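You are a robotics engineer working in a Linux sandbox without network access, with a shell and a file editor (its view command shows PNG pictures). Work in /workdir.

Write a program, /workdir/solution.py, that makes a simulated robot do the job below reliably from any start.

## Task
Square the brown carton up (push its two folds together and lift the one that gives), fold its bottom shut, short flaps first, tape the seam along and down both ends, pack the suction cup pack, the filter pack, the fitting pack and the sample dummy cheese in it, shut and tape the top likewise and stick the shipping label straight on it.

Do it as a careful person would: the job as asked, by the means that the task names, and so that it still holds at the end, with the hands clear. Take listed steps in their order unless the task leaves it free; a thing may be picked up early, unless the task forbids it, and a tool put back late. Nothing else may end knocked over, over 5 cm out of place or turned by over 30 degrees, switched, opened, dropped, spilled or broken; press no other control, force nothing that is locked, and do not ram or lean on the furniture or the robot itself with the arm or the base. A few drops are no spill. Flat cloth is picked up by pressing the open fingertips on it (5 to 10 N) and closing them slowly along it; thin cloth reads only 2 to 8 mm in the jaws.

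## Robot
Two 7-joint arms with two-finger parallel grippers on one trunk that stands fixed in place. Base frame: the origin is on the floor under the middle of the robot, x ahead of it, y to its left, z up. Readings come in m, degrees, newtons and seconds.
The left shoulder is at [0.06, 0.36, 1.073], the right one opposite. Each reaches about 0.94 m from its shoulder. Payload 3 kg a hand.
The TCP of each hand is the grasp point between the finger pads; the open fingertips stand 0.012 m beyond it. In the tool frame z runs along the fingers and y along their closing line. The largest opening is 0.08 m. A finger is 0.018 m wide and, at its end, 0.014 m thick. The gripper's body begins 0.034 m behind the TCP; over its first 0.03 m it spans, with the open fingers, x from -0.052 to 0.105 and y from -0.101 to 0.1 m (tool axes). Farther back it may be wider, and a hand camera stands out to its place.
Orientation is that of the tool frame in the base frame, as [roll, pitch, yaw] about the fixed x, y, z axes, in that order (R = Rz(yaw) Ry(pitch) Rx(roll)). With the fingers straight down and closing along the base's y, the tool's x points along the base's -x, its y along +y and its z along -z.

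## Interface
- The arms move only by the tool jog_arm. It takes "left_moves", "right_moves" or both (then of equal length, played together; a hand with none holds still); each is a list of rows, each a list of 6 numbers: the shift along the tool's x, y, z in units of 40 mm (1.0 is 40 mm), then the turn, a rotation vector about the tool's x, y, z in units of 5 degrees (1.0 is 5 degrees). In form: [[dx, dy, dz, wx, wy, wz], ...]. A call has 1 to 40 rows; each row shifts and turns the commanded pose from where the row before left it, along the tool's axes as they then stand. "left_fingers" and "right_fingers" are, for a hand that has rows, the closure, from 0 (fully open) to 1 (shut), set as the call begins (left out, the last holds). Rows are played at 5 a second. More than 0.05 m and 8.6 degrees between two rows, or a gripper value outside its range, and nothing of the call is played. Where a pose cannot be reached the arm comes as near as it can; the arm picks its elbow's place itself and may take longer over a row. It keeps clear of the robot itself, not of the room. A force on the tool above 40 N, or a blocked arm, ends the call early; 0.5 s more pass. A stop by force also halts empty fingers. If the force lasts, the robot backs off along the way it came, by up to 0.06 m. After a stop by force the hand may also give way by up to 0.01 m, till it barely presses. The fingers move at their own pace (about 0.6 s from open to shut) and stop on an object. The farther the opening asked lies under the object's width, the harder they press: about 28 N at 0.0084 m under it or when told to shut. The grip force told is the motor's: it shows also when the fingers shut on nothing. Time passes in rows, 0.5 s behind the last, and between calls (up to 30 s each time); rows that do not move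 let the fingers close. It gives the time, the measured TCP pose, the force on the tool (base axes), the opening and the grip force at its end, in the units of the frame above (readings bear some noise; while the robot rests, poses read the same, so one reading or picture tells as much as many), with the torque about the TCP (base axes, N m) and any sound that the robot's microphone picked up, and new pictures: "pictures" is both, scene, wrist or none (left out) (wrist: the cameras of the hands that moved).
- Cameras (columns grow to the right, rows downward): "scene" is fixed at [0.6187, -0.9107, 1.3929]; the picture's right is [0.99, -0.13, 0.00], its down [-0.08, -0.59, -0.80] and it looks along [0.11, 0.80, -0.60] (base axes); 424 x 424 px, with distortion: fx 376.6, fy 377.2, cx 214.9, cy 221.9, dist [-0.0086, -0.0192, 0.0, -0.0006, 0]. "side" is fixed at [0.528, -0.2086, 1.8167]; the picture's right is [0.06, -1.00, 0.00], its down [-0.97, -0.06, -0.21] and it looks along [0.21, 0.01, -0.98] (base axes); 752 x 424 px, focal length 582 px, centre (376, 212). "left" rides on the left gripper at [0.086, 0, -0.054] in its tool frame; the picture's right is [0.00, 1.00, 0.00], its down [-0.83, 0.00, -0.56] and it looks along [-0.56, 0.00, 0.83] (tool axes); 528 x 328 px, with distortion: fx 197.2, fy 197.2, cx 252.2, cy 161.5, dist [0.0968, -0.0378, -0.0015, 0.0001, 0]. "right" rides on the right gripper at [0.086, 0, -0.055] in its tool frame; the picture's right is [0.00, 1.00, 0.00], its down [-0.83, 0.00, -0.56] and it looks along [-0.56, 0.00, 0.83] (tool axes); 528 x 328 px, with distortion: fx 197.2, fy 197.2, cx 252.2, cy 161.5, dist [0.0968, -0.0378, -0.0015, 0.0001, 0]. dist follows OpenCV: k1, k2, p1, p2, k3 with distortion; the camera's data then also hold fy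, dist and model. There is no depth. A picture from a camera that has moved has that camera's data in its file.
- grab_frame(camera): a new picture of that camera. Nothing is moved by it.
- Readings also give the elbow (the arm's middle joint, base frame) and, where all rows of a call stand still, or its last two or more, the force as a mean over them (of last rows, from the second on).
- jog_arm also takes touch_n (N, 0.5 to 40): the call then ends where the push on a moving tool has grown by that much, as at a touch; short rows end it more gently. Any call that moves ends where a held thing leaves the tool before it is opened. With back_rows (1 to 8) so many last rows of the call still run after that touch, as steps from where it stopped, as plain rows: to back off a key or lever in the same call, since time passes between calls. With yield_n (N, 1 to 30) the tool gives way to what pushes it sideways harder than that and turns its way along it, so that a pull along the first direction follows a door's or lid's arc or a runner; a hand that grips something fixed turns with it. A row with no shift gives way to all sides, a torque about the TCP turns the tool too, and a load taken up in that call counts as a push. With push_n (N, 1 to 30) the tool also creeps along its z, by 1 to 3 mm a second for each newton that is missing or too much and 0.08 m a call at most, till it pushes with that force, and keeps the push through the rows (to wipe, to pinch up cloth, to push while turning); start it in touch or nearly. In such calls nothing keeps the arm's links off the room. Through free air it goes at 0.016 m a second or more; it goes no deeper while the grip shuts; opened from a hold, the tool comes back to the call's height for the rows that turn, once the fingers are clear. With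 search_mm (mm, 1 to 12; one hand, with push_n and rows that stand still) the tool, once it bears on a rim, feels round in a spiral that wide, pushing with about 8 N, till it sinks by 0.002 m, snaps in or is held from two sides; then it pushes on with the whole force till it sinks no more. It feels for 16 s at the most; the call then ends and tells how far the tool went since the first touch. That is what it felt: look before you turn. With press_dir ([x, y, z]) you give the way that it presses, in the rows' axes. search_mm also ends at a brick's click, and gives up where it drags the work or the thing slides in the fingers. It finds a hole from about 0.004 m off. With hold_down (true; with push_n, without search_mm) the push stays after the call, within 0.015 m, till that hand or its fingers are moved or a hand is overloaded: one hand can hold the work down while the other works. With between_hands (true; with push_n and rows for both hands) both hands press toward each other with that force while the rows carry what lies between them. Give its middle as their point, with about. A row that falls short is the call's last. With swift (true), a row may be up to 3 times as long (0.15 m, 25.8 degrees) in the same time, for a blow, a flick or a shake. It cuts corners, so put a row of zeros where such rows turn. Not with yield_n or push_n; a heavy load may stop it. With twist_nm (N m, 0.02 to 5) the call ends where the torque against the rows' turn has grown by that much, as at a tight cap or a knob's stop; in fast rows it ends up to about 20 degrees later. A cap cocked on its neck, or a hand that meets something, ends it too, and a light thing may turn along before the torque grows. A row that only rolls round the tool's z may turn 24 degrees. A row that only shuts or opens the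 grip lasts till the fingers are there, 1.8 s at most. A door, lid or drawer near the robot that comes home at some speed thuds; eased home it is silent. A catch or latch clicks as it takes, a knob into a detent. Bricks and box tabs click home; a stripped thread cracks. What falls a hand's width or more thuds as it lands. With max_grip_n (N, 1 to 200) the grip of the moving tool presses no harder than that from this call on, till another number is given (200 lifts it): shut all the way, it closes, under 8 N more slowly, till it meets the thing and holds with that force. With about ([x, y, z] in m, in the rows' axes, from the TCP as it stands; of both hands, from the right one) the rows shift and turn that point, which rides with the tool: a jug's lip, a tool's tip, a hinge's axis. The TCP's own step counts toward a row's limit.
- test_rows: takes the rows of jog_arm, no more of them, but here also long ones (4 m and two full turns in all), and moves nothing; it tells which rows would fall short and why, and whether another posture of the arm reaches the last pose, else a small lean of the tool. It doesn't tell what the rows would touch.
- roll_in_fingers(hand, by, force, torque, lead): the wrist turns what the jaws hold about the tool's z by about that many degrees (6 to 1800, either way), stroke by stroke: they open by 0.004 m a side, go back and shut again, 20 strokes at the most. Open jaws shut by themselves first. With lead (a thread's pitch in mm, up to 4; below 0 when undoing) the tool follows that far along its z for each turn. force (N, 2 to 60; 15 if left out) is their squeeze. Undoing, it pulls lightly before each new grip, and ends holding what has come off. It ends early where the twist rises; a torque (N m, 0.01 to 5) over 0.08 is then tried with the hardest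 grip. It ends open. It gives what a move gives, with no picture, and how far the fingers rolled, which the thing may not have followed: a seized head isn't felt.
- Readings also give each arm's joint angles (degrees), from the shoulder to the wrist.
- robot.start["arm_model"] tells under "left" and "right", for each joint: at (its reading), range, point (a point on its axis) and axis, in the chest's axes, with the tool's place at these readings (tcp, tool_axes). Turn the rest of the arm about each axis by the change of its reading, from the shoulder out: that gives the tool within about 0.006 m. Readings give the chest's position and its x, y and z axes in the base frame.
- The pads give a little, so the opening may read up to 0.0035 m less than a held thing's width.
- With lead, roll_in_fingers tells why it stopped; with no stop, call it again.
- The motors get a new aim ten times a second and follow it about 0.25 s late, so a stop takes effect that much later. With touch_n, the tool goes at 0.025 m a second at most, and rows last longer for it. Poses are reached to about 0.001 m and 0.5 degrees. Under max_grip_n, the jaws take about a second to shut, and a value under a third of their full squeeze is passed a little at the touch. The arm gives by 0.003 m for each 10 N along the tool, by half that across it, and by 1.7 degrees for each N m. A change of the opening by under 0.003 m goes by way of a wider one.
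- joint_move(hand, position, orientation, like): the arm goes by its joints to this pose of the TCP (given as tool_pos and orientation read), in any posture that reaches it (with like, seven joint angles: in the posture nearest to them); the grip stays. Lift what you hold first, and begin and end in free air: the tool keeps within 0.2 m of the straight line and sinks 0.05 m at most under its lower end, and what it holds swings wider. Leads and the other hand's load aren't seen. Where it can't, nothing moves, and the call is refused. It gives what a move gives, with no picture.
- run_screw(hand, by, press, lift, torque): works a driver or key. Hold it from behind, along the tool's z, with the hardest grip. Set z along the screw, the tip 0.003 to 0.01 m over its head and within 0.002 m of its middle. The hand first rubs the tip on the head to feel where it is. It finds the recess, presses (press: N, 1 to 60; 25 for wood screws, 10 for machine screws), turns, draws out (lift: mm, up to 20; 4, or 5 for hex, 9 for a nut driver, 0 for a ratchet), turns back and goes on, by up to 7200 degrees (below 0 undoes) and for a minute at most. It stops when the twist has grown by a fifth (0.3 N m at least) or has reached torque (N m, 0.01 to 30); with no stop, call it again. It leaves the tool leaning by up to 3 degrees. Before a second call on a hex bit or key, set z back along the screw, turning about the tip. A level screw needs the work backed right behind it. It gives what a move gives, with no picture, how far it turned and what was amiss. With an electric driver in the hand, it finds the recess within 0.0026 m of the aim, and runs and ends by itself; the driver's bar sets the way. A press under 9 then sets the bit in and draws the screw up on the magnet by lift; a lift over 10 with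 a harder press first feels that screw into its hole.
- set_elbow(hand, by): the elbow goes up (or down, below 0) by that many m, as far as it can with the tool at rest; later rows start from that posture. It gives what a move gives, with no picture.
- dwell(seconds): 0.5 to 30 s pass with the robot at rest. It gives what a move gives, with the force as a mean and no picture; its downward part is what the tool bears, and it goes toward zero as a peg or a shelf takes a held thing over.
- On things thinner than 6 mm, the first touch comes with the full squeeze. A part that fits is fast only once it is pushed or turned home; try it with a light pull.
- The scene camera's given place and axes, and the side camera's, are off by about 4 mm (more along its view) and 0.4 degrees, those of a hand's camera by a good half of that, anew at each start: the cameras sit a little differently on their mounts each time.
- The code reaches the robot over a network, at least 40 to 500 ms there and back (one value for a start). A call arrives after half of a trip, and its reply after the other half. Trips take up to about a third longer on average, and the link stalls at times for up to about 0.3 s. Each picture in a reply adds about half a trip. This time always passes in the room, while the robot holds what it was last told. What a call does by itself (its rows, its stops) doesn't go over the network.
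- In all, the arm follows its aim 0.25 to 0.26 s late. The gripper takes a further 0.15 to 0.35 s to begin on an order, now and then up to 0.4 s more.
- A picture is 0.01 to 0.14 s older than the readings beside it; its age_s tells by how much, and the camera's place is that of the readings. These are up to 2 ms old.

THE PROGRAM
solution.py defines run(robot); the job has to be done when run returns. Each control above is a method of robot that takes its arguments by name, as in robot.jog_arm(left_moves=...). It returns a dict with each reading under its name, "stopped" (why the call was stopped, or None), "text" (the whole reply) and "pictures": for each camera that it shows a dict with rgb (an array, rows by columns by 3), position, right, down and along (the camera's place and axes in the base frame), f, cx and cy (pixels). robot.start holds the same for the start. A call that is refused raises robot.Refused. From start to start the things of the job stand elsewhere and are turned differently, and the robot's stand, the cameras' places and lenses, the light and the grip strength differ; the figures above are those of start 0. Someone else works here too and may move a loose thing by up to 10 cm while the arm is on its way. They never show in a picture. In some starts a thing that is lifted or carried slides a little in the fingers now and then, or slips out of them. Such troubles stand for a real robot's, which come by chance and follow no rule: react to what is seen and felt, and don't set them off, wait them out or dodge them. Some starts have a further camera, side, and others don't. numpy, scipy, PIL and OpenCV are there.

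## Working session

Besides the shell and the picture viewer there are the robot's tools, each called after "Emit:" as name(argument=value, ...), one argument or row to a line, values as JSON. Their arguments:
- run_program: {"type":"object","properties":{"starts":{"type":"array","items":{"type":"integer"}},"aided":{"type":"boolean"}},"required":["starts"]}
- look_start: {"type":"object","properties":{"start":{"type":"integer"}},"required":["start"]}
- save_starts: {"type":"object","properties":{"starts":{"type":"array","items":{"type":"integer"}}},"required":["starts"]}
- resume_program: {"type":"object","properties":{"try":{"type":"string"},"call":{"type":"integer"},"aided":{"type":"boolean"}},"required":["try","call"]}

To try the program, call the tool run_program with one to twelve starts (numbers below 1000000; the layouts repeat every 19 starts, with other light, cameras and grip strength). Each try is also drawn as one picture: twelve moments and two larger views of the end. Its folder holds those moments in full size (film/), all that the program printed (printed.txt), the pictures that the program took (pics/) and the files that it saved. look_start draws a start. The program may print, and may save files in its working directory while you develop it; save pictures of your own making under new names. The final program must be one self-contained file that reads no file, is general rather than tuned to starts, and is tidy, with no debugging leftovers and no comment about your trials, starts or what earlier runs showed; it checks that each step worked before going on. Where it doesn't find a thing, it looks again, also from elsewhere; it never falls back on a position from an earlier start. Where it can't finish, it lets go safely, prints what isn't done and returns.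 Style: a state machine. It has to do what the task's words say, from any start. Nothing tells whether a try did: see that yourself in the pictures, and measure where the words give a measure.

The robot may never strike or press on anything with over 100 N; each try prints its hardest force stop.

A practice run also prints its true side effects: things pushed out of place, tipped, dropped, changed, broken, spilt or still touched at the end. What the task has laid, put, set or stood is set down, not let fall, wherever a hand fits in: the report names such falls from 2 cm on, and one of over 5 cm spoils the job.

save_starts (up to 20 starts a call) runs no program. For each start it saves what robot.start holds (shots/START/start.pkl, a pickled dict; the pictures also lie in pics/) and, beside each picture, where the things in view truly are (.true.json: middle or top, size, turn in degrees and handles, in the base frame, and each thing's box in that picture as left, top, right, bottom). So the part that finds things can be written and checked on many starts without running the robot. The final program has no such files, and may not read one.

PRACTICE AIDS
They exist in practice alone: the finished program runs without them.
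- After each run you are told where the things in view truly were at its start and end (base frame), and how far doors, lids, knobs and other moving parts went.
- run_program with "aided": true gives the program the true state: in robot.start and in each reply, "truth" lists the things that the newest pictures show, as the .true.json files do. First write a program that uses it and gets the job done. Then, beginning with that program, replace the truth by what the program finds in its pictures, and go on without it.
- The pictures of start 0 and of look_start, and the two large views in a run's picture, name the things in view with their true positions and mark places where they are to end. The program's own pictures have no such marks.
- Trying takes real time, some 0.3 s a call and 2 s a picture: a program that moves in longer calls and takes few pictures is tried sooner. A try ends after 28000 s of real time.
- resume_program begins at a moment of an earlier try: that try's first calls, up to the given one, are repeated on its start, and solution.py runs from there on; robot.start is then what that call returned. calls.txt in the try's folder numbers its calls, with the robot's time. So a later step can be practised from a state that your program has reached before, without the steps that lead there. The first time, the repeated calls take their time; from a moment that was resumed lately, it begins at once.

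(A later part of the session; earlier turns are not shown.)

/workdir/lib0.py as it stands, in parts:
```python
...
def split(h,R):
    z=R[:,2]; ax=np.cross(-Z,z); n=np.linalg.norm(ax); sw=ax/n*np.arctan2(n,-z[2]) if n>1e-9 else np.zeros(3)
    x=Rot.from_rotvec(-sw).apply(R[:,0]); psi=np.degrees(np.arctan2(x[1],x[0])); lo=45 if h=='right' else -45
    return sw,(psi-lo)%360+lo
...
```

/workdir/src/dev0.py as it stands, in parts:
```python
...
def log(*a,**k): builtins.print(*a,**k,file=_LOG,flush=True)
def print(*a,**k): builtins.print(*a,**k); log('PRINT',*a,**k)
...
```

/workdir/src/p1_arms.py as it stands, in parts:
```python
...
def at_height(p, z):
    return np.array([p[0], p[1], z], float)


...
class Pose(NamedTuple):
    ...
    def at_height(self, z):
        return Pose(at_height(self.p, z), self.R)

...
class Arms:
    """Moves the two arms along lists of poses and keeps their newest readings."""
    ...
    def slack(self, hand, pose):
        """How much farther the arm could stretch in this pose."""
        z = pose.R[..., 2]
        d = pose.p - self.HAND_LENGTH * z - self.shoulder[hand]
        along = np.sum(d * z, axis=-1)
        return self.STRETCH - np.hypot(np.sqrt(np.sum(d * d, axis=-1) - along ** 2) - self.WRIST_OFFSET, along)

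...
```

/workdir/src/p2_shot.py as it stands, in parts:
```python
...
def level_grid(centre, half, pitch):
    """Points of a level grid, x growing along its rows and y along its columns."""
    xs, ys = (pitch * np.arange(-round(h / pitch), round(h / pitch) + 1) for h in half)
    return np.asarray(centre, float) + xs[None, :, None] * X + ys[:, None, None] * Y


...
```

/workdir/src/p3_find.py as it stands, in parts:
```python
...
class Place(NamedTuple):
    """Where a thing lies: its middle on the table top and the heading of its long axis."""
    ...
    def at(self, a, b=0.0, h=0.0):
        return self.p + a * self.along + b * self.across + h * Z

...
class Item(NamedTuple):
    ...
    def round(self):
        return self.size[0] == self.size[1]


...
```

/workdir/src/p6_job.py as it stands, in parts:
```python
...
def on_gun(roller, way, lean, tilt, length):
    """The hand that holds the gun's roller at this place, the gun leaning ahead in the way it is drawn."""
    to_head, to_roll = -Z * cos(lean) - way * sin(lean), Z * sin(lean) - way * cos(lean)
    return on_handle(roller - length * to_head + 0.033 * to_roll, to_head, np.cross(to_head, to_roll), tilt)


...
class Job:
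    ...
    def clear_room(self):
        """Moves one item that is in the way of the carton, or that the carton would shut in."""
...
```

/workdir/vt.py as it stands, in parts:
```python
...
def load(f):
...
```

```bash
cd /workdir; rm -f v/a.png; ls runs/052_start73/film | head -20; python3 - <<'E'
import pickle,cv2,numpy as np
ims=[]
for n in (38,45,52,87):
    p=pickle.load(open('runs/052_start73/shot_%03d_right.pkl'%n,'rb'))
    im=cv2.imdecode(p['rgb'],1)[...,::-1]
    ims.append(cv2.rotate(np.ascontiguousarray(im),cv2.ROTATE_180))
    if n==87:
        for k,v in p['truth'].items(): print(k,v.get('centre'),v.get('yaw'),v.get('now'),v.get('tilt'))
a=np.vstack([np.hstack(ims[:2]),np.hstack(ims[2:])])
cv2.imwrite('v/a.png',a)
E
```

```text
00_0s.png
01_25s.png
02_39s.png
03_57s.png
04_76s.png
05_89s.png
06_110s.png
07_124s.png
08_148s.png
09_179s.png
10_202s.png
11_227s.png
brown carton [0.666, -0.204, 0.742] -94.0 None 0
suction cup pack [0.696, 0.247, 0.758] -66.0 None 0
brown carton inside None -94.0 None None
filter pack [0.673, 0.081, 0.76] -70.0 None 0
fitting pack [0.6, 0.012, 0.754] 118.0 None 0
sample dummy cheese [0.776, 0.063, 0.758] -62.0 None 0
shipping label [0.869, 0.128, 0.815] -101.0 None 0
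brown carton back wall [0.655, -0.354, 0.751] None 178.0 None
brown carton left wall [0.668, -0.174, 0.748] None 2.0 None
brown carton back bottom flap [0.569, -0.347, 0.751] None 0.0 None
brown carton back top flap [0.741, -0.36, 0.751] None 0.0 None
brown carton right wall [0.652, -0.384, 0.744] None 2.0 None
brown carton front bottom flap [0.58, -0.198, 0.742] None 0.1 None
brown carton front top flap [0.752, -0.21, 0.742] None 0.0 None
brown carton left bottom flap [0.586, -0.168, 0.748] None 0.0 None
brown carton left top flap [0.75, -0.18, 0.748] None 0.0 None
```

View /workdir/v/a.png

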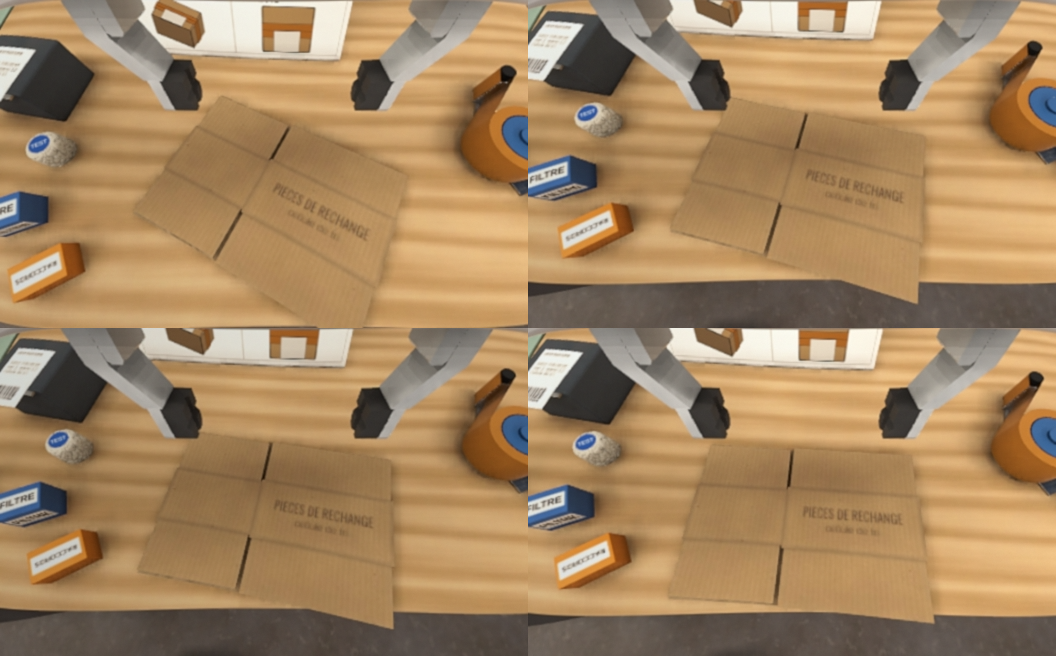

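```bash
cd /workdir; python3 - <<'E'
import glob,re
for d in sorted(glob.glob('runs/05[12]_start*')):
    L=open(d+'/log.txt').read()
    if 'STATE lay_straight' not in L: continue
    seg=L[L.index('STATE lay_straight'):]
    seg=seg[:seg.index('STATE square_up')] if 'STATE square_up' in seg else seg
    f=re.findall(r'find brown carton at ([\d.-]+) ([\d.-]+) yaw ([\d.-]+)',seg)
    F=re.findall(r'lay_straight:\d+ t=\d+ R\[([^\]]*)\] F\[([^\]]*)\]',seg)
    print(d[5:],int(d.split('start')[1])%19,' | '.join(' '.join(x) for x in f),'   F',[x[1] for x in F[2::4]][:3])
E
```

```text
051_start39 1 0.704 -0.320 -85 | 0.659 -0.283 -90    F ['4 -2 10']
051_start41 3 0.729 -0.399 -89 | 0.659 -0.287 -91    F ['2 -4 9']
051_start43 5 0.759 -0.360 -117 | 0.661 -0.283 -89    F ['3 -2 12']
051_start44 6 0.658 -0.331 -95 | 0.648 -0.285 -91    F ['1 -4 8']
051_start45 7 0.745 -0.270 -58 | 0.646 -0.272 -81 | 0.638 -0.271 -87 | 0.637 -0.270 -89    F ['4 -0 11', '0 -1 12', '4 -2 11']
051_start46 8 0.710 -0.322 -53 | 0.661 -0.278 -85 | 0.659 -0.270 -90    F ['3 -2 9', '4 -2 10']
051_start47 9 0.719 -0.193 -72 | 0.641 -0.201 -90    F ['3 -0 10']
051_start48 10 0.709 -0.347 -76 | 0.660 -0.286 -89    F ['2 -3 11']
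051_start49 11 0.711 -0.303 -72 | 0.659 -0.284 -88    F ['4 -1 10']
051_start50 12 0.660 -0.321 -76 | 0.658 -0.271 -91    F ['1 -1 8']
051_start51 13 0.671 -0.229 -91 | 0.657 -0.247 -90    F ['3 3 9']
051_start57 0 0.687 -0.283 -76 | 0.636 -0.206 -88    F ['2 -3 9']
052_start59 2 0.665 -0.210 -91 | 0.657 -0.228 -90    F ['2 4 9']
052_start60 3 0.729 -0.398 -89 | 0.658 -0.282 -90    F ['-0 -3 11']
052_start61 4 0.766 -0.230 -90 | 0.661 -0.279 -89    F ['3 2 10']
052_start67 10 0.709 -0.347 -77 | 0.658 -0.283 -91    F ['3 -1 9']
052_start71 14 0.785 -0.365 -80 | 0.662 -0.285 -89    F ['2 -2 9']
052_start72 15 0.768 -0.299 -87 | 0.660 -0.272 -91    F ['3 -1 9']
052_start73 16 0.702 -0.289 -118 | 0.673 -0.284 -105 | 0.668 -0.281 -101 | 0.662 -0.280 -97 | 0.662 -0.281 -97 | 0.661 -0.280 -95 | 0.661 -0.280 -95 | 0.660 -0.279 -94 | 0.660 -0.280 -93 | 0.661 -0.279 -93 | 0.661 -0.279 -93 | 0.661 -0.279 -93    F ['4 1 12', '4 -1 9', '3 2 9']
052_start74 17 0.727 -0.202 -52 | 0.651 -0.259 -90    F ['3 1 10']
052_start75 18 0.716 -0.281 -90 | 0.658 -0.281 -90    F ['3 -0 9']
052_start76 0 0.689 -0.282 -76 | 0.639 -0.204 -91    F ['3 -3 10']
```

```bash
cd /workdir; cat /tmp/a.py | head -60; python3 - <<'E'
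import json,glob
for L in range(19):
    T={}
    for f in glob.glob(f'shots/{L}/pics/*.true.json'):
        t=json.load(open(f))
        for x in (t['things'] if isinstance(t,dict) else t): T[x['name']]=x
    if L==0: print(list(T))
    for k,v in T.items():
        if 'leaf' in k or 'instr' in k or 'card' in k and 'carton' not in k: print(L,k,v.get('centre'),v.get('size'),v.get('yaw'),v.get('tilt'))
E
```

```text
exec(open('/workdir/vt.py').read()); exec(open('/workdir/src/p5_plan.py').read())
import time; exec(open("/workdir/src/p6_job.py").read())
class R: start=pickle.load(open('/workdir/shots/0/start.pkl','rb'))
arms=Arms(R); T=alltruth(); ims=[]
def anyshots(s):
    d=pickle.load(open(f'/workdir/shots/{s}/start.pkl','rb'))['pictures']; out=[]
    for h,p in d.items():
        R_=np.array([p[k] for k in('right','down','along')]).T@Shot.AXES; S=Shot(p,Pose(np.array(p['position'])-R_@Shot.PLACE,R_))
        if h not in HANDS: S.seen[:]=1
        out.append(S.balance(S.wood(.74)))
    return out
for l in eval(os.environ.get('LS','range(19)')):
    t0=time.time(); t=T[l]; shots=sum([anyshots(s) for s in starts() if s%19==l],[])
    P=lambda n,dy=0:Place(at_height(t[n]['centre'],.74),t[n]['yaw']+dy)
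    items={it:P(it.name) for it in ITEMS}; c=P('brown carton'); c=Place(c.at(.075),c.yaw)
    hub=HUB.find(shots,np.array([.8,-.6,.74]),(.15,.2)); h=HANDLE.find(shots,hub.p-.12*X,(.06,.09))
    yaw=azimuth(hub.p-h.p)-12 if h else 0; gun=Place(hub.p-.128*heading(yaw)-.027*heading(yaw+90),yaw)
    site=Site(arms,.74,shots,items,c,gun,P('shipping label',90))
    W=site.work_spot(); Sq=site.squaring_spot(); route=site.slide_route(Sq)
    res=.004; im=np.zeros((160,340,3),np.uint8); g=np.array([1.1,.45,.74])-res*(np.arange(160)[:,None,None]*X+np.arange(340)[None,:,None]*Y)
    im[site._lookup(site.inset,g)>0]=(90,70,40); im[site._lookup(site.from_strange,g)<0]=(200,200,200)
    for s in site.fixed(): im[s.gap(g)<0]=(60,60,200)
    def draw(s,col): cv2.polylines(im,[np.array([[(.45-p[1])/res,(1.1-p[0])/res] for p in [s.place.at(a*s.half[0],b*s.half[1]) for a,b in ((1,1),(1,-1),(-1,-1),(-1,1))]]).astype(np.int32)],True,col,1)
    draw(site.sheet()[0],(150,150,0)); draw(block(route[4],*site.SHEET,0),(120,90,90)); draw(block(Sq,*site.SHEET,0),(255,255,0)); draw(site.open_box(W)[0],(0,255,255))
    for s in site.loose(): draw(s,(255,0,0))
    zone=site.work_zone(W,Sq); sweep=[block(p,(-.19,.19),(-.134,.134),2) for p in route[1:]]; msg=[]
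    def tag(it,r): gr=r[0]; return '%s:%s%d%s'%(it.name[:3],gr.hand[0],np.degrees(np.arccos(-gr.pose.R[2,2])),'L'*(gr.width>.055)+'D'*(gr.width==0))
    moved=Counter()
    for rnd in range(8):
      inway=[it for it in ITEMS if min(s.gap(footprint(site.items[it],*it.spans)).min() for s in zone+sweep)<-.004]
      shut=[it for it in ITEMS if it not in inway and moved[it]<2 and site.shut_in(it,W)]
      it,r=next(((it,r) for it in inway+shut for r in [site.carry(it,W,zone+sweep+site.sheet(),site.sheet(),False)] if r),(None,None))
      if not r: it,r=next(((it,r) for it in inway+shut for r in [site.slide(it,site.sheet(),site.sheet())] if r),(None,None))
      if not r:
          if inway: msg.append('FAIL'+str([i.name for i in inway]))
          break
      moved[it]+=1
      site.items[it]=r[1]; msg.append(tag(it,r))
    for s in site.loose(): draw(s,(0,255,0))
    msg.append('|')
    for it in ITEMS:
        for k in range(3):
            if site.packing_grip(it,W): break
            r=site.carry(it,W,site.open_box(W),site.open_box(W),True) or site.slide(it,site.open_box(W),site.open_box(W))
            if not r: msg.append(it.name[:3]+':FAIL'); break
            site.items[it]=r[1]; draw(Solid(r[1],it.half,0),(255,0,255)); msg.append(tag(it,r))
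        else: msg.append('LOOP')
        del site.items[it]
    site.label=Place(site.label.p,wrap(site.label.yaw,180)); h,m=site.label_plan(Place(W.p+.098*Z,0),.018); msg.append('label %s %.2f'%(h,m.p[1]-W.p[1]))
    cv2.putText(im,str(l),(3,15),0,.5,(255,255,255)); ims.append(im)
    print(l,'edge %.3f'%site.edge,'W',W.p[:2],'Sq',Sq.p[:2],'min gap %.3f'%min(site.gap(footprint(p,*site.SHEET),site.fixed()).min() for p in route),*msg,'t%.0f'%(time.time()-t0),flush=True)

['brown carton', 'suction cup pack', 'brown carton inside', 'filter pack', 'fitting pack', 'sample dummy cheese', 'shipping label', 'brown carton front bottom flap', 'brown carton left bottom flap', 'brown carton back bottom flap', 'brown carton right bottom flap', 'brown carton left wall', 'brown carton back wall', 'brown carton left top flap', 'brown carton front top flap', 'brown carton back top flap']
```

```bash
cd /workdir; python3 - <<'E'
import pickle,zlib,glob,numpy as np,sys
exec(open('/workdir/vt.py').read()); exec(open('/workdir/src/p5_plan.py').read()); exec(open("/workdir/src/p6_job.py").read())
class R: start=pickle.load(open('/workdir/shots/0/start.pkl','rb'))
arms=Arms(R)
for d in sorted(glob.glob('runs/05[12]_start*'),key=lambda d:int(d.split('start')[1])%19):
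    f=sorted(glob.glob(d+'/state_*clear_room.pkl'))[0]
    n,call,D,aim=pickle.loads(zlib.decompress(open(f,'rb').read()))
    site=D['site'][1]; fs=site['from_strange'].astype(float); spot=D['spot'][2][0]
    grid=level_grid((.8,-.25,.74),(.4,.8),.005)
    m=(fs<0)&(np.abs(grid[...,1]-spot[1])<.05)
    box=Place(at_height(spot,.74+.172),0.)
    sl=[arms.slack('right',on_gun(box.at(a,0,h),-X,lean,41,.235)) for a,h,lean in((.135,.03,12),(.13,.03,4),(.13,-.048,4),(.1185,-.007,4),(.132,-.007,4))]
    print(d[5:],int(d.split('start')[1])%19,spot[:2].round(3),'strange x %.3f'%(grid[m][:,0].min() if m.any() else 9),np.round(sl,3))
E
rm -f v/a.png; ls runs/052_start74/film; cp runs/052_start74/film.png v/a.png
```

```text
051_start57 0 [ 0.695 -0.21 ] strange x 0.970 [ 0.039 -0.005  0.014  0.016  0.003]
052_start76 0 [ 0.695 -0.21 ] strange x 0.975 [ 0.039 -0.005  0.014  0.016  0.003]
051_start39 1 [ 0.695 -0.21 ] strange x 0.930 [ 0.039 -0.005  0.014  0.016  0.003]
052_start59 2 [ 0.695 -0.21 ] strange x 1.000 [ 0.039 -0.005  0.014  0.016  0.003]
052_start60 3 [ 0.695 -0.21 ] strange x 0.960 [ 0.039 -0.005  0.014  0.016  0.003]
051_start41 3 [ 0.695 -0.21 ] strange x 0.960 [ 0.039 -0.005  0.014  0.016  0.003]
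052_start61 4 [ 0.695 -0.21 ] strange x 1.050 [ 0.039 -0.005  0.014  0.016  0.003]
051_start43 5 [ 0.695 -0.21 ] strange x 1.010 [ 0.039 -0.005  0.014  0.016  0.003]
051_start44 6 [ 0.68 -0.25] strange x 0.955 [0.051 0.008 0.026 0.029 0.016]
051_start45 7 [ 0.695 -0.21 ] strange x 0.925 [ 0.039 -0.005  0.014  0.016  0.003]
051_start46 8 [ 0.695 -0.21 ] strange x 0.955 [ 0.039 -0.005  0.014  0.016  0.003]
051_start47 9 [ 0.69 -0.19] strange x 1.020 [0.043 0.    0.019 0.021 0.008]
052_start67 10 [ 0.69 -0.22] strange x 1.065 [ 0.043 -0.     0.018  0.021  0.008]
051_start48 10 [ 0.69 -0.22] strange x 1.065 [ 0.043 -0.     0.018  0.021  0.008]
051_start49 11 [ 0.695 -0.21 ] strange x 0.990 [ 0.039 -0.005  0.014  0.016  0.003]
051_start50 12 [ 0.695 -0.225] strange x 0.995 [ 0.038 -0.005  0.013  0.016  0.003]
051_start51 13 [ 0.695 -0.21 ] strange x 0.960 [ 0.039 -0.005  0.014  0.016  0.003]
052_start71 14 [ 0.695 -0.21 ] strange x 0.970 [ 0.039 -0.005  0.014  0.016  0.003]
052_start72 15 [ 0.695 -0.21 ] strange x 0.990 [ 0.039 -0.005  0.014  0.016  0.003]
052_start73 16 [ 0.695 -0.21 ] strange x 0.990 [ 0.039 -0.005  0.014  0.016  0.003]
052_start74 17 [ 0.695 -0.21 ] strange x 0.990 [ 0.039 -0.005  0.014  0.016  0.003]
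052_start75 18 [ 0.695 -0.21 ] strange x 1.000 [ 0.039 -0.005  0.014  0.016  0.003]
00_0s.png
01_32s.png
02_69s.png
03_110s.png
04_141s.png
05_180s.png
06_216s.png
07_272s.png
08_338s.png
09_452s.png
10_565s.png
11_682s.png
```

View /workdir/v/a.png

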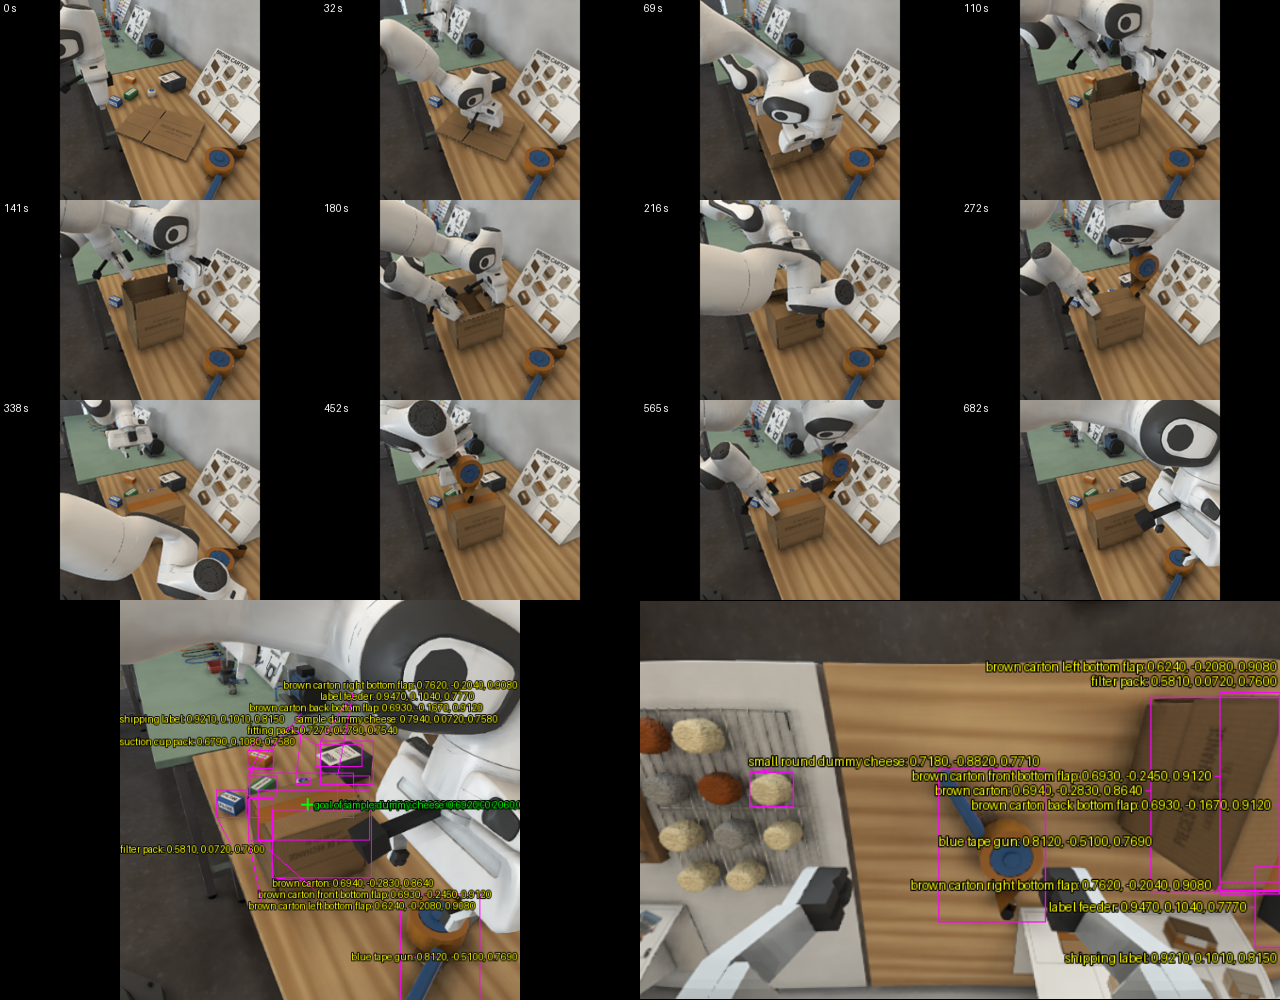

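```bash
cd /workdir; for s in 61 76 75; do awk '/STATE fold_short_flaps call/{f=1} /STATE fold_left_flap call/{f=0} f' runs/052_start$s/log.txt | cut -c1-330 | head -16; echo; done
```

```text
STATE fold_short_flaps call 63 t=181 02:09:48
# 64 travel:1111 t=184 L[0.663 0.181 1.082] F[-1 0 -0] w0.0483 q[34 26 -25 82 13 90 9] R[0.663 -0.601 1.081] F[0 0 1] w0.0477 q[-11 29 -12 75 1 91 -23]
# 65 travel:1111 t=188 L[0.539 -0.211 0.960] F[-0 -1 -0] w0.0560 q[81 37 -32 98 -41 30 91]
# 66 travel:1111 t=192 R[0.819 -0.209 1.001] F[0 1 -0] w0.0558 q[7 50 8 53 -6 77 14]
# 67 reach_in:1135 t=195 L[0.557 -0.207 0.967] F[1 0 0] w0.0560 q[102 55 -60 98 11 24 57] R[0.818 -0.210 0.967] F[1 0 -0] w0.0558 q[7 50 8 59 -6 71 14]
# 68 fold_short_flaps:1471 t=200 L[0.616 -0.209 0.913] F[2 -1 4] w0.0560 q[90 62 -54 87 13 22 56] R[0.763 -0.208 0.913] F[-5 1 5] w0.0558 q[6 40 8 84 -6 57 15]
# 69 wait:265 t=202 L[0.616 -0.209 0.913] F[2 -0 5] w0.0560 q[90 62 -54 87 13 22 56] R[0.763 -0.208 0.912] F[-6 0 4] w0.0558 q[6 40 8 83 -6 57 15]
# 70 look scene ['fold_short_flaps', '_logged_wait']
    truth [0.692, -0.286, 0.864] 1.0 90 bb=-53 bw=91 fb=-55 lb=110 lt=0 lw=89 rb=111 rt=0 rw=89
# 71 fold_short_flaps:1475 t=205 L[0.547 -0.209 0.961] F[0 1 -1] w0.0560 q[103 54 -60 99 10 24 58] R[0.821 -0.209 0.997] F[-0 -0 -0] w0.0558 q[7 51 7 53 -6 77 13] >>left hand out of reach, approached as far as the arm can: row 11 (row 11: the arm would meet the other arm; short by 0.009 m and 0.0 degrees)
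PRINT fold_short_flaps: a pose was out of reach
# 72 open_and_rise:1094 t=207 R[0.821 -0.210 0.997] F[1 0 0] w0.0756 q[7 50 7 53 -6 77 13]
# 73 open_and_rise:1096 t=208 R[0.813 -0.211 1.050] F[0 -0 0] w0.0756 q[7 48 7 50 -5 83 13]
# 74 travel:1111 t=211 R[0.666 -0.597 1.083] F[0 -0 -0] w0.0756 q[-19 28 -1 75 -4 91 -20]
# 75 open_and_rise:1094 t=213 L[0.547 -0.209 0.961] F[-0 -0 1] w0.0763 q[103 54 -60 99 10 24 58]
# 76 open_and_rise:1096 t=214 L[0.519 -0.210 1.004] F[-0 0 1] w0.0763 q[110 50 -64 102 8 27 59]

STATE fold_short_flaps call 99 t=275 02:11:37
# 100 travel:1111 t=278 L[0.662 0.180 1.083] F[0 -0 -1] w0.0483 q[18 24 -3 82 5 89 14] R[0.663 -0.599 1.082] F[0 0 -0] w0.0478 q[-6 29 -19 76 3 90 -24]
# 101 travel:1111 t=282 L[0.539 -0.210 0.963] F[-1 -0 -0] w0.0563 q[62 33 -8 96 -58 38 99]
# 102 travel:1111 t=286 R[0.819 -0.208 1.004] F[0 -0 1] w0.0556 q[6 49 9 54 -7 77 14]
# 103 reach_in:1135 t=290 L[0.558 -0.210 0.963] F[0 -1 -0] w0.0563 q[92 45 -47 97 -17 26 75] R[0.821 -0.212 0.966] F[0 0 -0] w0.0556 q[6 50 9 58 -7 72 14]
# 104 fold_short_flaps:1471 t=294 L[0.615 -0.210 0.913] F[3 0 4] w0.0563 q[81 54 -42 87 -14 22 72] R[0.764 -0.210 0.913] F[-5 0 5] w0.0556 q[5 40 9 83 -7 57 16]
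# 105 wait:265 t=297 L[0.615 -0.210 0.912] F[2 0 4] w0.0563 q[81 54 -42 87 -14 22 72] R[0.764 -0.210 0.913] F[-5 0 5] w0.0556 q[5 40 9 83 -7 57 16]
# 106 look scene ['fold_short_flaps', '_logged_wait']
    truth [0.692, -0.285, 0.864] 0.0 90 bb=-55 bw=90 fb=-55 lb=111 lt=0 lw=90 rb=111 rt=0 rw=90
# 107 fold_short_flaps:1475 t=300 L[0.549 -0.211 0.960] F[-0 -1 0] w0.0563 q[92 45 -47 98 -17 25 76] R[0.821 -0.211 0.997] F[0 -0 0] w0.0556 q[7 50 8 53 -7 77 14] >>left hand out of reach, approached as far as the arm can: row 11 (row 11: the arm would meet the other arm; short by 0.012 m and 0.0 degrees)
PRINT fold_short_flaps: a pose was out of reach
# 108 open_and_rise:1094 t=303 R[0.821 -0.211 0.997] F[0 0 -0] w0.0759 q[7 50 8 53 -7 77 14]
# 109 open_and_rise:1096 t=304 R[0.813 -0.212 1.050] F[0 0 0] w0.0759 q[7 47 8 50 -6 83 14]
# 110 travel:1111 t=308 R[0.663 -0.602 1.083] F[1 0 1] w0.0759 q[-22 28 2 75 -6 91 -19]
# 111 open_and_rise:1094 t=310 L[0.550 -0.211 0.960] F[1 0 0] w0.0761 q[92 45 -47 98 -17 25 76]
# 112 open_and_rise:1096 t=311 L[0.521 -0.211 1.005] F[0 -1 1] w0.0761 q[98 38 -51 101 -20 29 76]

STATE fold_short_flaps call 80 t=221 02:11:01
# 81 travel:1111 t=225 L[0.664 0.178 1.084] F[-1 -1 -0] w0.0479 q[34 26 -24 81 12 90 10] R[0.663 -0.601 1.082] F[0 -0 0] w0.0476 q[-9 29 -15 76 1 90 -23]
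# 82 travel:1111 t=228 L[0.536 -0.210 0.964] F[1 0 -0] w0.0556 q[80 36 -31 98 -41 30 91]
# 83 travel:1111 t=233 R[0.815 -0.206 1.005] F[0 -1 2] w0.0561 q[9 48 4 56 -3 76 13]
# 84 reach_in:1135 t=236 L[0.559 -0.209 0.964] F[0 0 0] w0.0556 q[98 51 -55 98 1 24 64] R[0.822 -0.211 0.966] F[1 0 0] w0.0561 q[6 51 9 56 -7 73 14]
# 85 fold_short_flaps:1471 t=241 L[0.615 -0.209 0.913] F[2 -1 5] w0.0556 q[87 59 -50 87 3 22 62] R[0.763 -0.210 0.913] F[-5 1 6] w0.0561 q[3 40 11 84 -9 57 17]
# 86 wait:265 t=244 L[0.615 -0.209 0.913] F[1 -0 5] w0.0556 q[87 59 -50 87 3 22 62] R[0.763 -0.210 0.913] F[-5 2 4] w0.0561 q[3 40 11 84 -9 57 17]
# 87 look scene ['fold_short_flaps', '_logged_wait']
    truth [0.692, -0.284, 0.864] 1.0 90 bb=-56 bw=91 fb=-55 lb=110 lt=0 lw=89 rb=110 rt=0 rw=89
# 88 fold_short_flaps:1475 t=247 L[0.538 -0.210 0.963] F[-0 0 1] w0.0556 q[102 50 -57 100 -0 24 66] R[0.820 -0.210 0.997] F[-0 -0 -0] w0.0561 q[5 50 11 54 -8 76 14]
# 89 travel:1111 t=251 R[0.662 -0.601 1.082] F[-0 -0 0] w0.0561 q[-21 28 2 76 -6 90 -19]
```

```bash
cd /workdir; rm -f v/a.png; python3 - <<'E'
import pickle,cv2,numpy as np
ims=[]
for n in (194,205,207,13):
    p=pickle.load(open('runs/052_start60/shot_%03d_left.pkl'%n,'rb'))
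    im=cv2.imdecode(p['rgb'],1)[...,::-1]
    ims.append(cv2.resize(cv2.rotate(np.ascontiguousarray(im),cv2.ROTATE_180),None,fx=1.4,fy=1.4))
    print(n,p['truth'].get('suction cup pack'))
a=np.vstack([np.hstack(ims[:2]),np.hstack(ims[2:])])
cv2.imwrite('v/a.png',a)
E
cat vt.py
```

```text
194 {'name': 'suction cup pack', 'centre': [0.686, 0.18, 0.758], 'size': [0.075, 0.046, 0.036], 'yaw': -13.0, 'tilt': 0, 'foot_top_z': [0.74, 0.776]}
205 {'name': 'suction cup pack', 'centre': [0.697, 0.252, 0.763], 'size': [0.075, 0.046, 0.036], 'yaw': -11.0, 'tilt': 90, 'foot_top_z': [0.74, 0.786]}
207 {'name': 'suction cup pack', 'centre': [0.697, 0.252, 0.763], 'size': [0.075, 0.046, 0.036], 'yaw': -11.0, 'tilt': 90, 'foot_top_z': [0.74, 0.786]}
13 {'name': 'suction cup pack', 'centre': [0.686, 0.18, 0.758], 'size': [0.075, 0.046, 0.036], 'yaw': -13.0, 'tilt': 0, 'foot_top_z': [0.74, 0.776]}
import glob,pickle,json,os
for f in ('p1_arms','p2_shot','p3_find','p4_box'):
    if os.path.exists(f'/workdir/src/{f}.py'): exec(open(f'/workdir/src/{f}.py').read())
np.set_printoptions(precision=3, suppress=True, linewidth=200)
def truth(s):
    d={}
    for f in sorted(glob.glob(f'/workdir/shots/{s}/pics/*.true.json')):
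        for x in json.load(open(f))['things']: d[x['name']]=x
    return d
def starts(): return sorted(int(x) for x in os.listdir('/workdir/shots'))
def alltruth():
    T={}
    for s in starts(): T.setdefault(s%19,{}).update(truth(s))
    return T
def startshots(s,cal=True):
    D=pickle.load(open(f'/workdir/shots/{s}/start.pkl','rb')); d=D['pictures']; out=[]
    for h in HANDS:
        tool=Pose(np.array(D[h+'_tool_pos']),Rotation.from_euler('xyz',D[h+'_orientation'],degrees=True).as_matrix())
        S=Shot(d[h],tool); S=Shot(d[h],tool,S.find_mount(S) if cal else (0,0,0)); out.append(S.balance(S.wood(.74)))
    return out
def load(f):
    p=pickle.load(open(f,'rb')); p['rgb']=cv2.imdecode(p['rgb'],1)
    if 'tool' in p: tool=Pose(*p['tool'])
    else:
        R=np.array([p[k] for k in('right','down','along')]).T@Shot.AXES; tool=Pose(np.array(p['position'])-R@Shot.PLACE,R)
    S=Shot(p,tool,p.get('mount',(0,0,0)))
    if 'mount' not in p: S=Shot(p,tool,S.find_mount(S))
    S.truth=p['truth']; S.caller=p['caller']; S.name=f; S.tool=tool; S.extra=p.get('extra')
    return S.balance(p['wood'] if 'wood' in p else S.wood(.74))
def gridpts(c,yaw,hx,hy,res):
    a=heading(yaw); b=np.cross(Z,a); xs=np.arange(-hx,hx+1e-9,res); ys=np.arange(hy,-hy-1e-9,-res)
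    return np.array(c)+xs[None,:,None]*a+ys[:,None,None]*b
def save(ims,cols,f='/workdir/v/a.png'):
    h=max(i.shape[0] for i in ims); w=max(i.shape[1] for i in ims); W=np.zeros((h*((len(ims)+cols-1)//cols),w*min(cols,len(ims)),3),np.uint8)
    for k,i in enumerate(ims):
        if i.ndim==2: i=np.dstack([i]*3)
        W[k//cols*h:k//cols*h+i.shape[0],k%cols*w:k%cols*w+i.shape[1]]=np.clip(i,0,255)
    cv2.imwrite(f,W[:,:,::-1]); print(W.shape)
def truebox(T,rim):
    if 'brown carton' not in T or 'brown carton back wall' not in T: return None
    f,b=T['brown carton'],T['brown carton back wall']; F,B=np.array(f['centre']),np.array(b['centre'])
    yaw=wrap(f['yaw'],180); c=(F+B)/2; sk=None
    for k in('brown carton left wall','brown carton right wall'):
        if k in T: sk=(T[k]['now']-90)*(1 if rim>.88 else -1)
    if sk is None: sk=(90-b['now'])*(1 if rim>.88 else -1)
    if 'brown carton left wall' in T and 'brown carton right wall' in T:
        yaw=wrap(azimuth(np.array(T['brown carton left wall']['centre'])-T['brown carton right wall']['centre']),180)
    return Place(at_height(c,rim),float(yaw)),sk
STAGE={'true_up':'up','turn_over':'up','fold_short_flaps':'spread','pack_top':'spread','fold_short_flaps_top':'spread','check_tape':'taped','check_tape_top':'taped'}
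```

View /workdir/v/a.png

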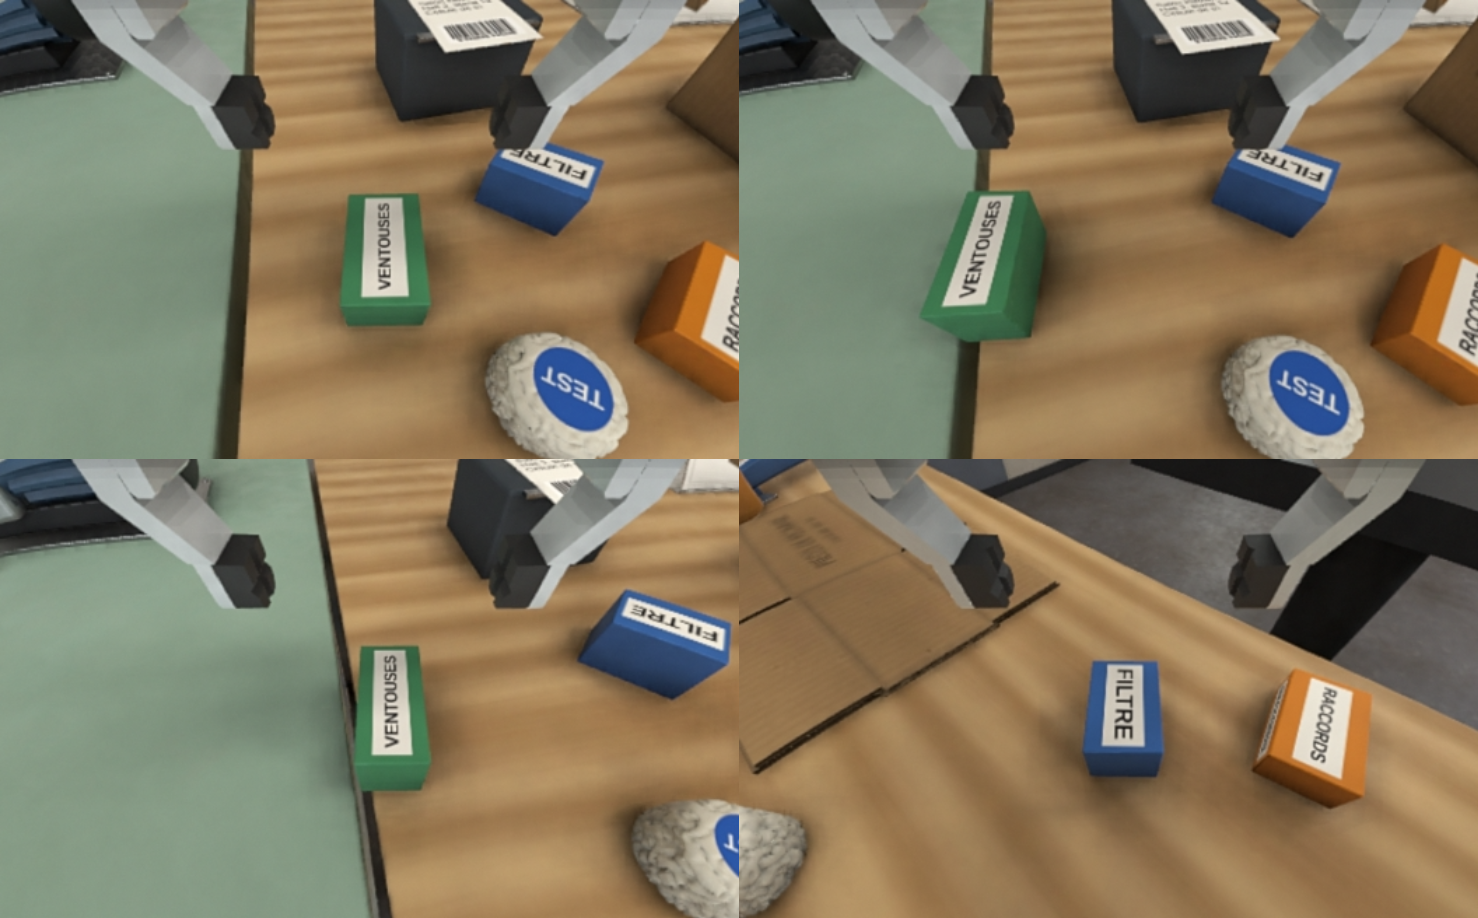

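```bash
cd /workdir; for s in 59 72; do awk '/STATE pack_top/{f=1} /STATE fold_short_flaps_top/{g=1} /STATE fold_right_flap_top/{f=0} f' runs/052_start$s/log.txt | grep -E "pack:|STATE check_packed|fold_short|reach_in|truth|fold_left|find" | sed -e 's/ q\[[^]]*\]//g' | cut -c1-220 | tail -48; echo; done; python3 - <<'E'
import glob,re,collections,numpy as np
S=collections.defaultdict(list)
for d in sorted(glob.glob('runs/05[12]_start*')):
    prev=''
    for l in open(d+'/log.txt'):
        if ' look ' in l: prev=l.split('[')[1].strip()
        m=re.match(r'\s+find (\w+) .*score ([\d.]+)',l)
        if m and m[1] in('suction','filter','fitting','sample'): S[m[1],prev[:40]].append(float(m[2]))
for k,v in sorted(S.items()): print(k,len(v),np.round(np.percentile(v,[0,10,50,100]),2))
E
```

```text
STATE check_packed_top call 159 t=494 02:18:42
    find suction cup pack at 0.743 -0.207 yaw 0 score 0.83 err 0.0 -1.0 mm 0.0 deg
    find filter pack at 0.646 0.057 yaw 95 score 0.80 err 0.0 0.0 mm 0.0 deg
# 165 reach_in:1135 t=506 R[0.646 0.052 0.780] F[0 -0 -1] w0.0640
# 169 pack:1765 t=516 R[0.658 -0.209 0.923] F[0 1 -0] w0.0411
# 170 pack:1767 t=522 R[0.661 -0.207 0.811] F[-2 -0 7] w0.0411 STOP touch
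# 171 pack:1770 t=526 R[0.661 -0.206 0.814] F[-1 -1 3] w0.0542
# 172 pack:1772 t=528 R[0.659 -0.210 0.933] F[0 -0 0] w0.0542
STATE check_packed_top call 172 t=528 02:19:31
    find filter pack at 0.656 -0.206 yaw 2 score 0.77 err 0.0 0.0 mm 0.7 deg
    find fitting pack at 0.740 0.186 yaw 160 score 0.83 err 0.0 0.0 mm 0.0 deg
# 179 reach_in:1135 t=547 L[0.740 0.186 0.759] F[0 1 0] w0.0660
    find fitting pack at 0.672 0.120 yaw 153 score 0.83 err -0.0 0.0 mm 0.3 deg
    find fitting pack at 0.671 0.121 yaw 153 score 0.82 err -1.0 1.0 mm 0.3 deg
# 192 reach_in:1135 t=579 R[0.677 0.118 0.764] F[-0 0 -0] w0.0659
# 196 pack:1765 t=588 R[0.657 -0.207 0.922] F[-0 -0 0] w0.0436
# 197 pack:1767 t=594 R[0.658 -0.210 0.814] F[-0 -0 7] w0.0436
# 198 pack:1770 t=597 R[0.658 -0.210 0.815] F[-0 0 1] w0.0558
# 199 pack:1772 t=598 R[0.657 -0.209 0.933] F[-1 0 -1] w0.0558
STATE check_packed_top call 199 t=598 02:20:54
    find fitting pack at 0.653 -0.211 yaw 0 score 0.75 err 0.0 -0.6 mm -1.0 deg
    find sample dummy cheese at 0.776 0.021 yaw 0 score 0.81 err 0.0 -0.0 mm 5.0 deg
# 206 reach_in:1135 t=620 L[0.776 0.019 0.774] F[0 0 0] w0.0717
    find sample dummy cheese at 0.708 0.059 yaw 0 score 0.81 err 0.0 0.0 mm 13.0 deg
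    find sample dummy cheese at 0.708 0.059 yaw 0 score 0.81 err 0.0 0.0 mm 13.0 deg
# 219 reach_in:1135 t=652 R[0.708 0.060 0.767] F[-0 0 -0] w0.0714
PRINT pack: the right hand's jaws read 0.000 m instead of 0.050 m
    find sample dummy cheese NONE
    find sample dummy cheese at 0.652 -0.020 yaw 0 score 0.81 err -2.0 -2.0 mm 12.0 deg
    find sample dummy cheese at 0.654 -0.019 yaw 0 score 0.75 err 0.0 -1.0 mm 12.0 deg
    find sample dummy cheese at 0.680 0.085 yaw 0 score 0.76 err 0.5 0.3 mm 12.0 deg
    find sample dummy cheese at 0.681 0.086 yaw 0 score 0.81 err 1.5 1.3 mm 12.0 deg
# 243 reach_in:1135 t=722 R[0.682 0.087 0.768] F[-0 0 -0] w0.0719
# 247 pack:1765 t=731 R[0.731 -0.206 0.922] F[1 2 -1] w0.0462
# 248 pack:1767 t=737 R[0.732 -0.206 0.814] F[-1 0 8] w0.0462
# 249 pack:1770 t=740 R[0.732 -0.206 0.815] F[-0 -0 2] w0.0625
# 250 pack:1772 t=742 R[0.730 -0.209 0.931] F[0 2 -0] w0.0625
STATE check_packed_top call 250 t=742 02:23:51
    find sample dummy cheese at 0.729 -0.206 yaw 0 score 0.85 err -0.6 -0.2 mm 41.0 deg
STATE fold_short_flaps_top call 252 t=744 02:23:55
# 256 reach_in:1135 t=760 L[0.560 -0.210 0.890] F[-0 -1 1] w0.0560 R[0.822 -0.207 0.892] F[-1 -0 -1] w0.0559
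# 257 fold_short_flaps:1471 t=764 L[0.620 -0.209 0.847] F[1 -2 5] w0.0558 R[0.762 -0.208 0.844] F[-3 0 5] w0.0559
# 259 look scene ['fold_short_flaps', '_logged_wait']
    truth [0.694, -0.286, 0.79] 180.0 90 bt=-55 bw=91 fb=90 lb=90 lt=98 lw=89 rb=90 rt=96 rw=89
# 260 fold_short_flaps:1475 t=777 L[0.539 -0.209 0.889] F[1 0 -0] w0.0560 R[0.821 -0.207 0.923] F[-0 -0 1] w0.0559
STATE fold_left_flap_top call 261 t=780 02:24:42
# 263 reach_in:1135 t=789 R[0.694 -0.254 0.841] F[-1 0 6] w0.0802
# 266 fold_left_flap:1489 t=797 R[0.694 -0.254 0.919] F[-0 -1 0] w0.0802

    find suction cup pack at 0.612 0.012 yaw 117 score 0.85 err 0.0 -0.0 mm 0.7 deg
# 173 reach_in:1135 t=494 R[0.611 0.017 0.777] F[-0 -1 -0] w0.0679
# 177 pack:1765 t=503 R[0.733 -0.215 0.922] F[-1 -0 0] w0.0444
# 178 pack:1767 t=509 R[0.736 -0.214 0.811] F[-2 -1 8] w0.0444 STOP touch
# 179 pack:1770 t=512 R[0.736 -0.215 0.814] F[1 0 2] w0.0585
# 180 pack:1772 t=515 R[0.732 -0.217 0.932] F[1 -0 -0] w0.0585
STATE check_packed_top call 180 t=515 02:19:32
    find suction cup pack at 0.743 -0.215 yaw -2 score 0.84 err -0.2 -1.0 mm -0.7 deg
    find filter pack at 0.608 0.170 yaw 72 score 0.78 err 0.0 -1.0 mm 0.7 deg
# 187 reach_in:1135 t=528 R[0.607 0.163 0.779] F[-0 -0 1] w0.0634
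# 191 pack:1765 t=538 R[0.659 -0.214 0.923] F[-1 0 -0] w0.0414
# 192 pack:1767 t=544 R[0.660 -0.214 0.810] F[-0 -1 9] w0.0414 STOP touch
# 193 pack:1770 t=548 R[0.660 -0.214 0.813] F[0 1 3] w0.0542
# 194 pack:1772 t=550 R[0.659 -0.213 0.935] F[-0 -0 1] w0.0542
STATE check_packed_top call 194 t=550 02:20:18
    find filter pack at 0.653 -0.213 yaw 0 score 0.79 err 1.2 1.4 mm 0.0 deg
    find fitting pack at 0.691 0.106 yaw 2 score 0.83 err 0.0 0.0 mm 0.7 deg
# 200 reach_in:1135 t=563 R[0.685 0.106 0.764] F[-0 0 0] w0.0660
# 204 pack:1765 t=575 R[0.659 -0.212 0.923] F[0 0 -0] w0.0434
# 205 pack:1767 t=580 R[0.659 -0.211 0.814] F[1 -1 6] w0.0434
# 206 pack:1770 t=583 R[0.659 -0.211 0.815] F[-0 -2 2] w0.0555
# 207 pack:1772 t=586 R[0.658 -0.212 0.938] F[0 0 -1] w0.0555
STATE check_packed_top call 207 t=586 02:21:06
    find fitting pack at 0.652 -0.210 yaw 0 score 0.77 err -1.0 1.0 mm 1.0 deg
    find sample dummy cheese at 0.827 0.176 yaw 0 score 0.79 err 0.0 0.0 mm 22.0 deg
# 214 reach_in:1135 t=606 L[0.828 0.175 0.769] F[0 0 0] w0.0721
    find sample dummy cheese at 0.708 0.073 yaw 0 score 0.79 err 0.0 1.0 mm 30.0 deg
    find sample dummy cheese at 0.709 0.072 yaw 0 score 0.79 err 1.0 0.0 mm 30.0 deg
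# 227 reach_in:1135 t=635 R[0.708 0.071 0.766] F[1 0 -0] w0.0716
# 231 pack:1765 t=644 R[0.731 -0.211 0.923] F[-0 0 1] w0.0464
# 232 pack:1767 t=649 R[0.731 -0.212 0.813] F[-0 0 9] w0.0464
# 233 pack:1770 t=652 R[0.731 -0.212 0.814] F[-1 -0 1] w0.0624
# 234 pack:1772 t=654 R[0.729 -0.213 0.928] F[-0 0 -0] w0.0624
STATE check_packed_top call 234 t=654 02:22:37
    find sample dummy cheese at 0.731 -0.213 yaw 0 score 0.82 err -0.6 -1.0 mm -30.0 deg
STATE fold_short_flaps_top call 236 t=656 02:22:40
# 240 reach_in:1135 t=671 L[0.562 -0.209 0.890] F[0 1 -0] w0.0557 R[0.823 -0.216 0.891] F[-0 0 1] w0.0564
# 241 fold_short_flaps:1471 t=676 L[0.621 -0.213 0.848] F[1 -1 5] w0.0559 R[0.763 -0.215 0.848] F[-5 -1 6] w0.0564
# 243 look scene ['fold_short_flaps', '_logged_wait']
    truth [0.694, -0.291, 0.79] 179.0 90 bt=-54 bw=90 ft=-55 lb=90 lt=91 lw=90 rb=90 rt=95 rw=90
# 244 fold_short_flaps:1475 t=688 L[0.541 -0.212 0.889] F[0 -0 1] w0.0563 R[0.824 -0.216 0.924] F[1 0 -0] w0.0564
STATE fold_left_flap_top call 245 t=691 02:23:29
# 247 reach_in:1135 t=699 R[0.695 -0.261 0.843] F[1 -2 6] w0.0797
# 250 fold_left_flap:1489 t=707 R[0.694 -0.261 0.921] F[0 0 -1] w0.0800

('filter', "'clear_room', 'shift_item']") 14 [0.75 0.76 0.79 0.82]
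('filter', "'pack', 'hover']") 23 [0.76 0.77 0.79 0.83]
('filter', "'pack', 'shift_item']") 7 [0.75 0.76 0.79 0.82]
('filter', "'see_box', 'look_from']") 18 [0.76 0.77 0.78 0.82]
('filter', "'shift_item', 'hover']") 25 [0.74 0.77 0.79 0.83]
('filter', "'survey', 'look_from']") 22 [0.56 0.68 0.76 0.78]
('fitting', "'clear_room', 'shift_item']") 13 [0.79 0.8  0.83 0.84]
('fitting', "'pack', 'hover']") 18 [0.78 0.8  0.82 0.83]
('fitting', "'pack', 'shift_item']") 11 [0.79 0.8  0.83 0.83]
('fitting', "'search', 'look_from']") 1 [0.66 0.66 0.66 0.66]
('fitting', "'see_box', 'look_from']") 18 [0.75 0.76 0.77 0.8 ]
('fitting', "'shift_item', 'hover']") 24 [0.78 0.79 0.82 0.85]
('fitting', "'survey', 'look_from']") 21 [0.67 0.68 0.73 0.77]
('sample', "'clear_room', 'shift_item']") 6 [0.76 0.76 0.77 0.86]
('sample', "'pack', 'hover']") 22 [0.77 0.78 0.8  0.82]
('sample', "'pack', 'shift_item']") 12 [0.76 0.76 0.8  0.82]
('sample', "'search', 'look_from']") 2 [0.81 0.81 0.82 0.84]
('sample', "'see_box', 'look_from']") 18 [0.81 0.82 0.84 0.85]
('sample', "'shift_item', 'hover']") 18 [0.75 0.77 0.79 0.83]
('sample', "'survey', 'look_from']") 21 [0.79 0.79 0.81 0.85]
('suction', "'clear_room', 'shift_item']") 7 [0.8  0.81 0.83 0.85]
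('suction', "'pack', 'hover']") 18 [0.74 0.76 0.82 0.85]
('suction', "'pack', 'shift_item']") 6 [0.77 0.77 0.79 0.84]
('suction', "'see_box', 'look_from']") 18 [0.81 0.82 0.83 0.84]
('suction', "'shift_item', 'hover']") 23 [0.48 0.48 0.82 0.86]
('suction', "'survey', 'look_from']") 22 [0.74 0.78 0.81 0.83]
```

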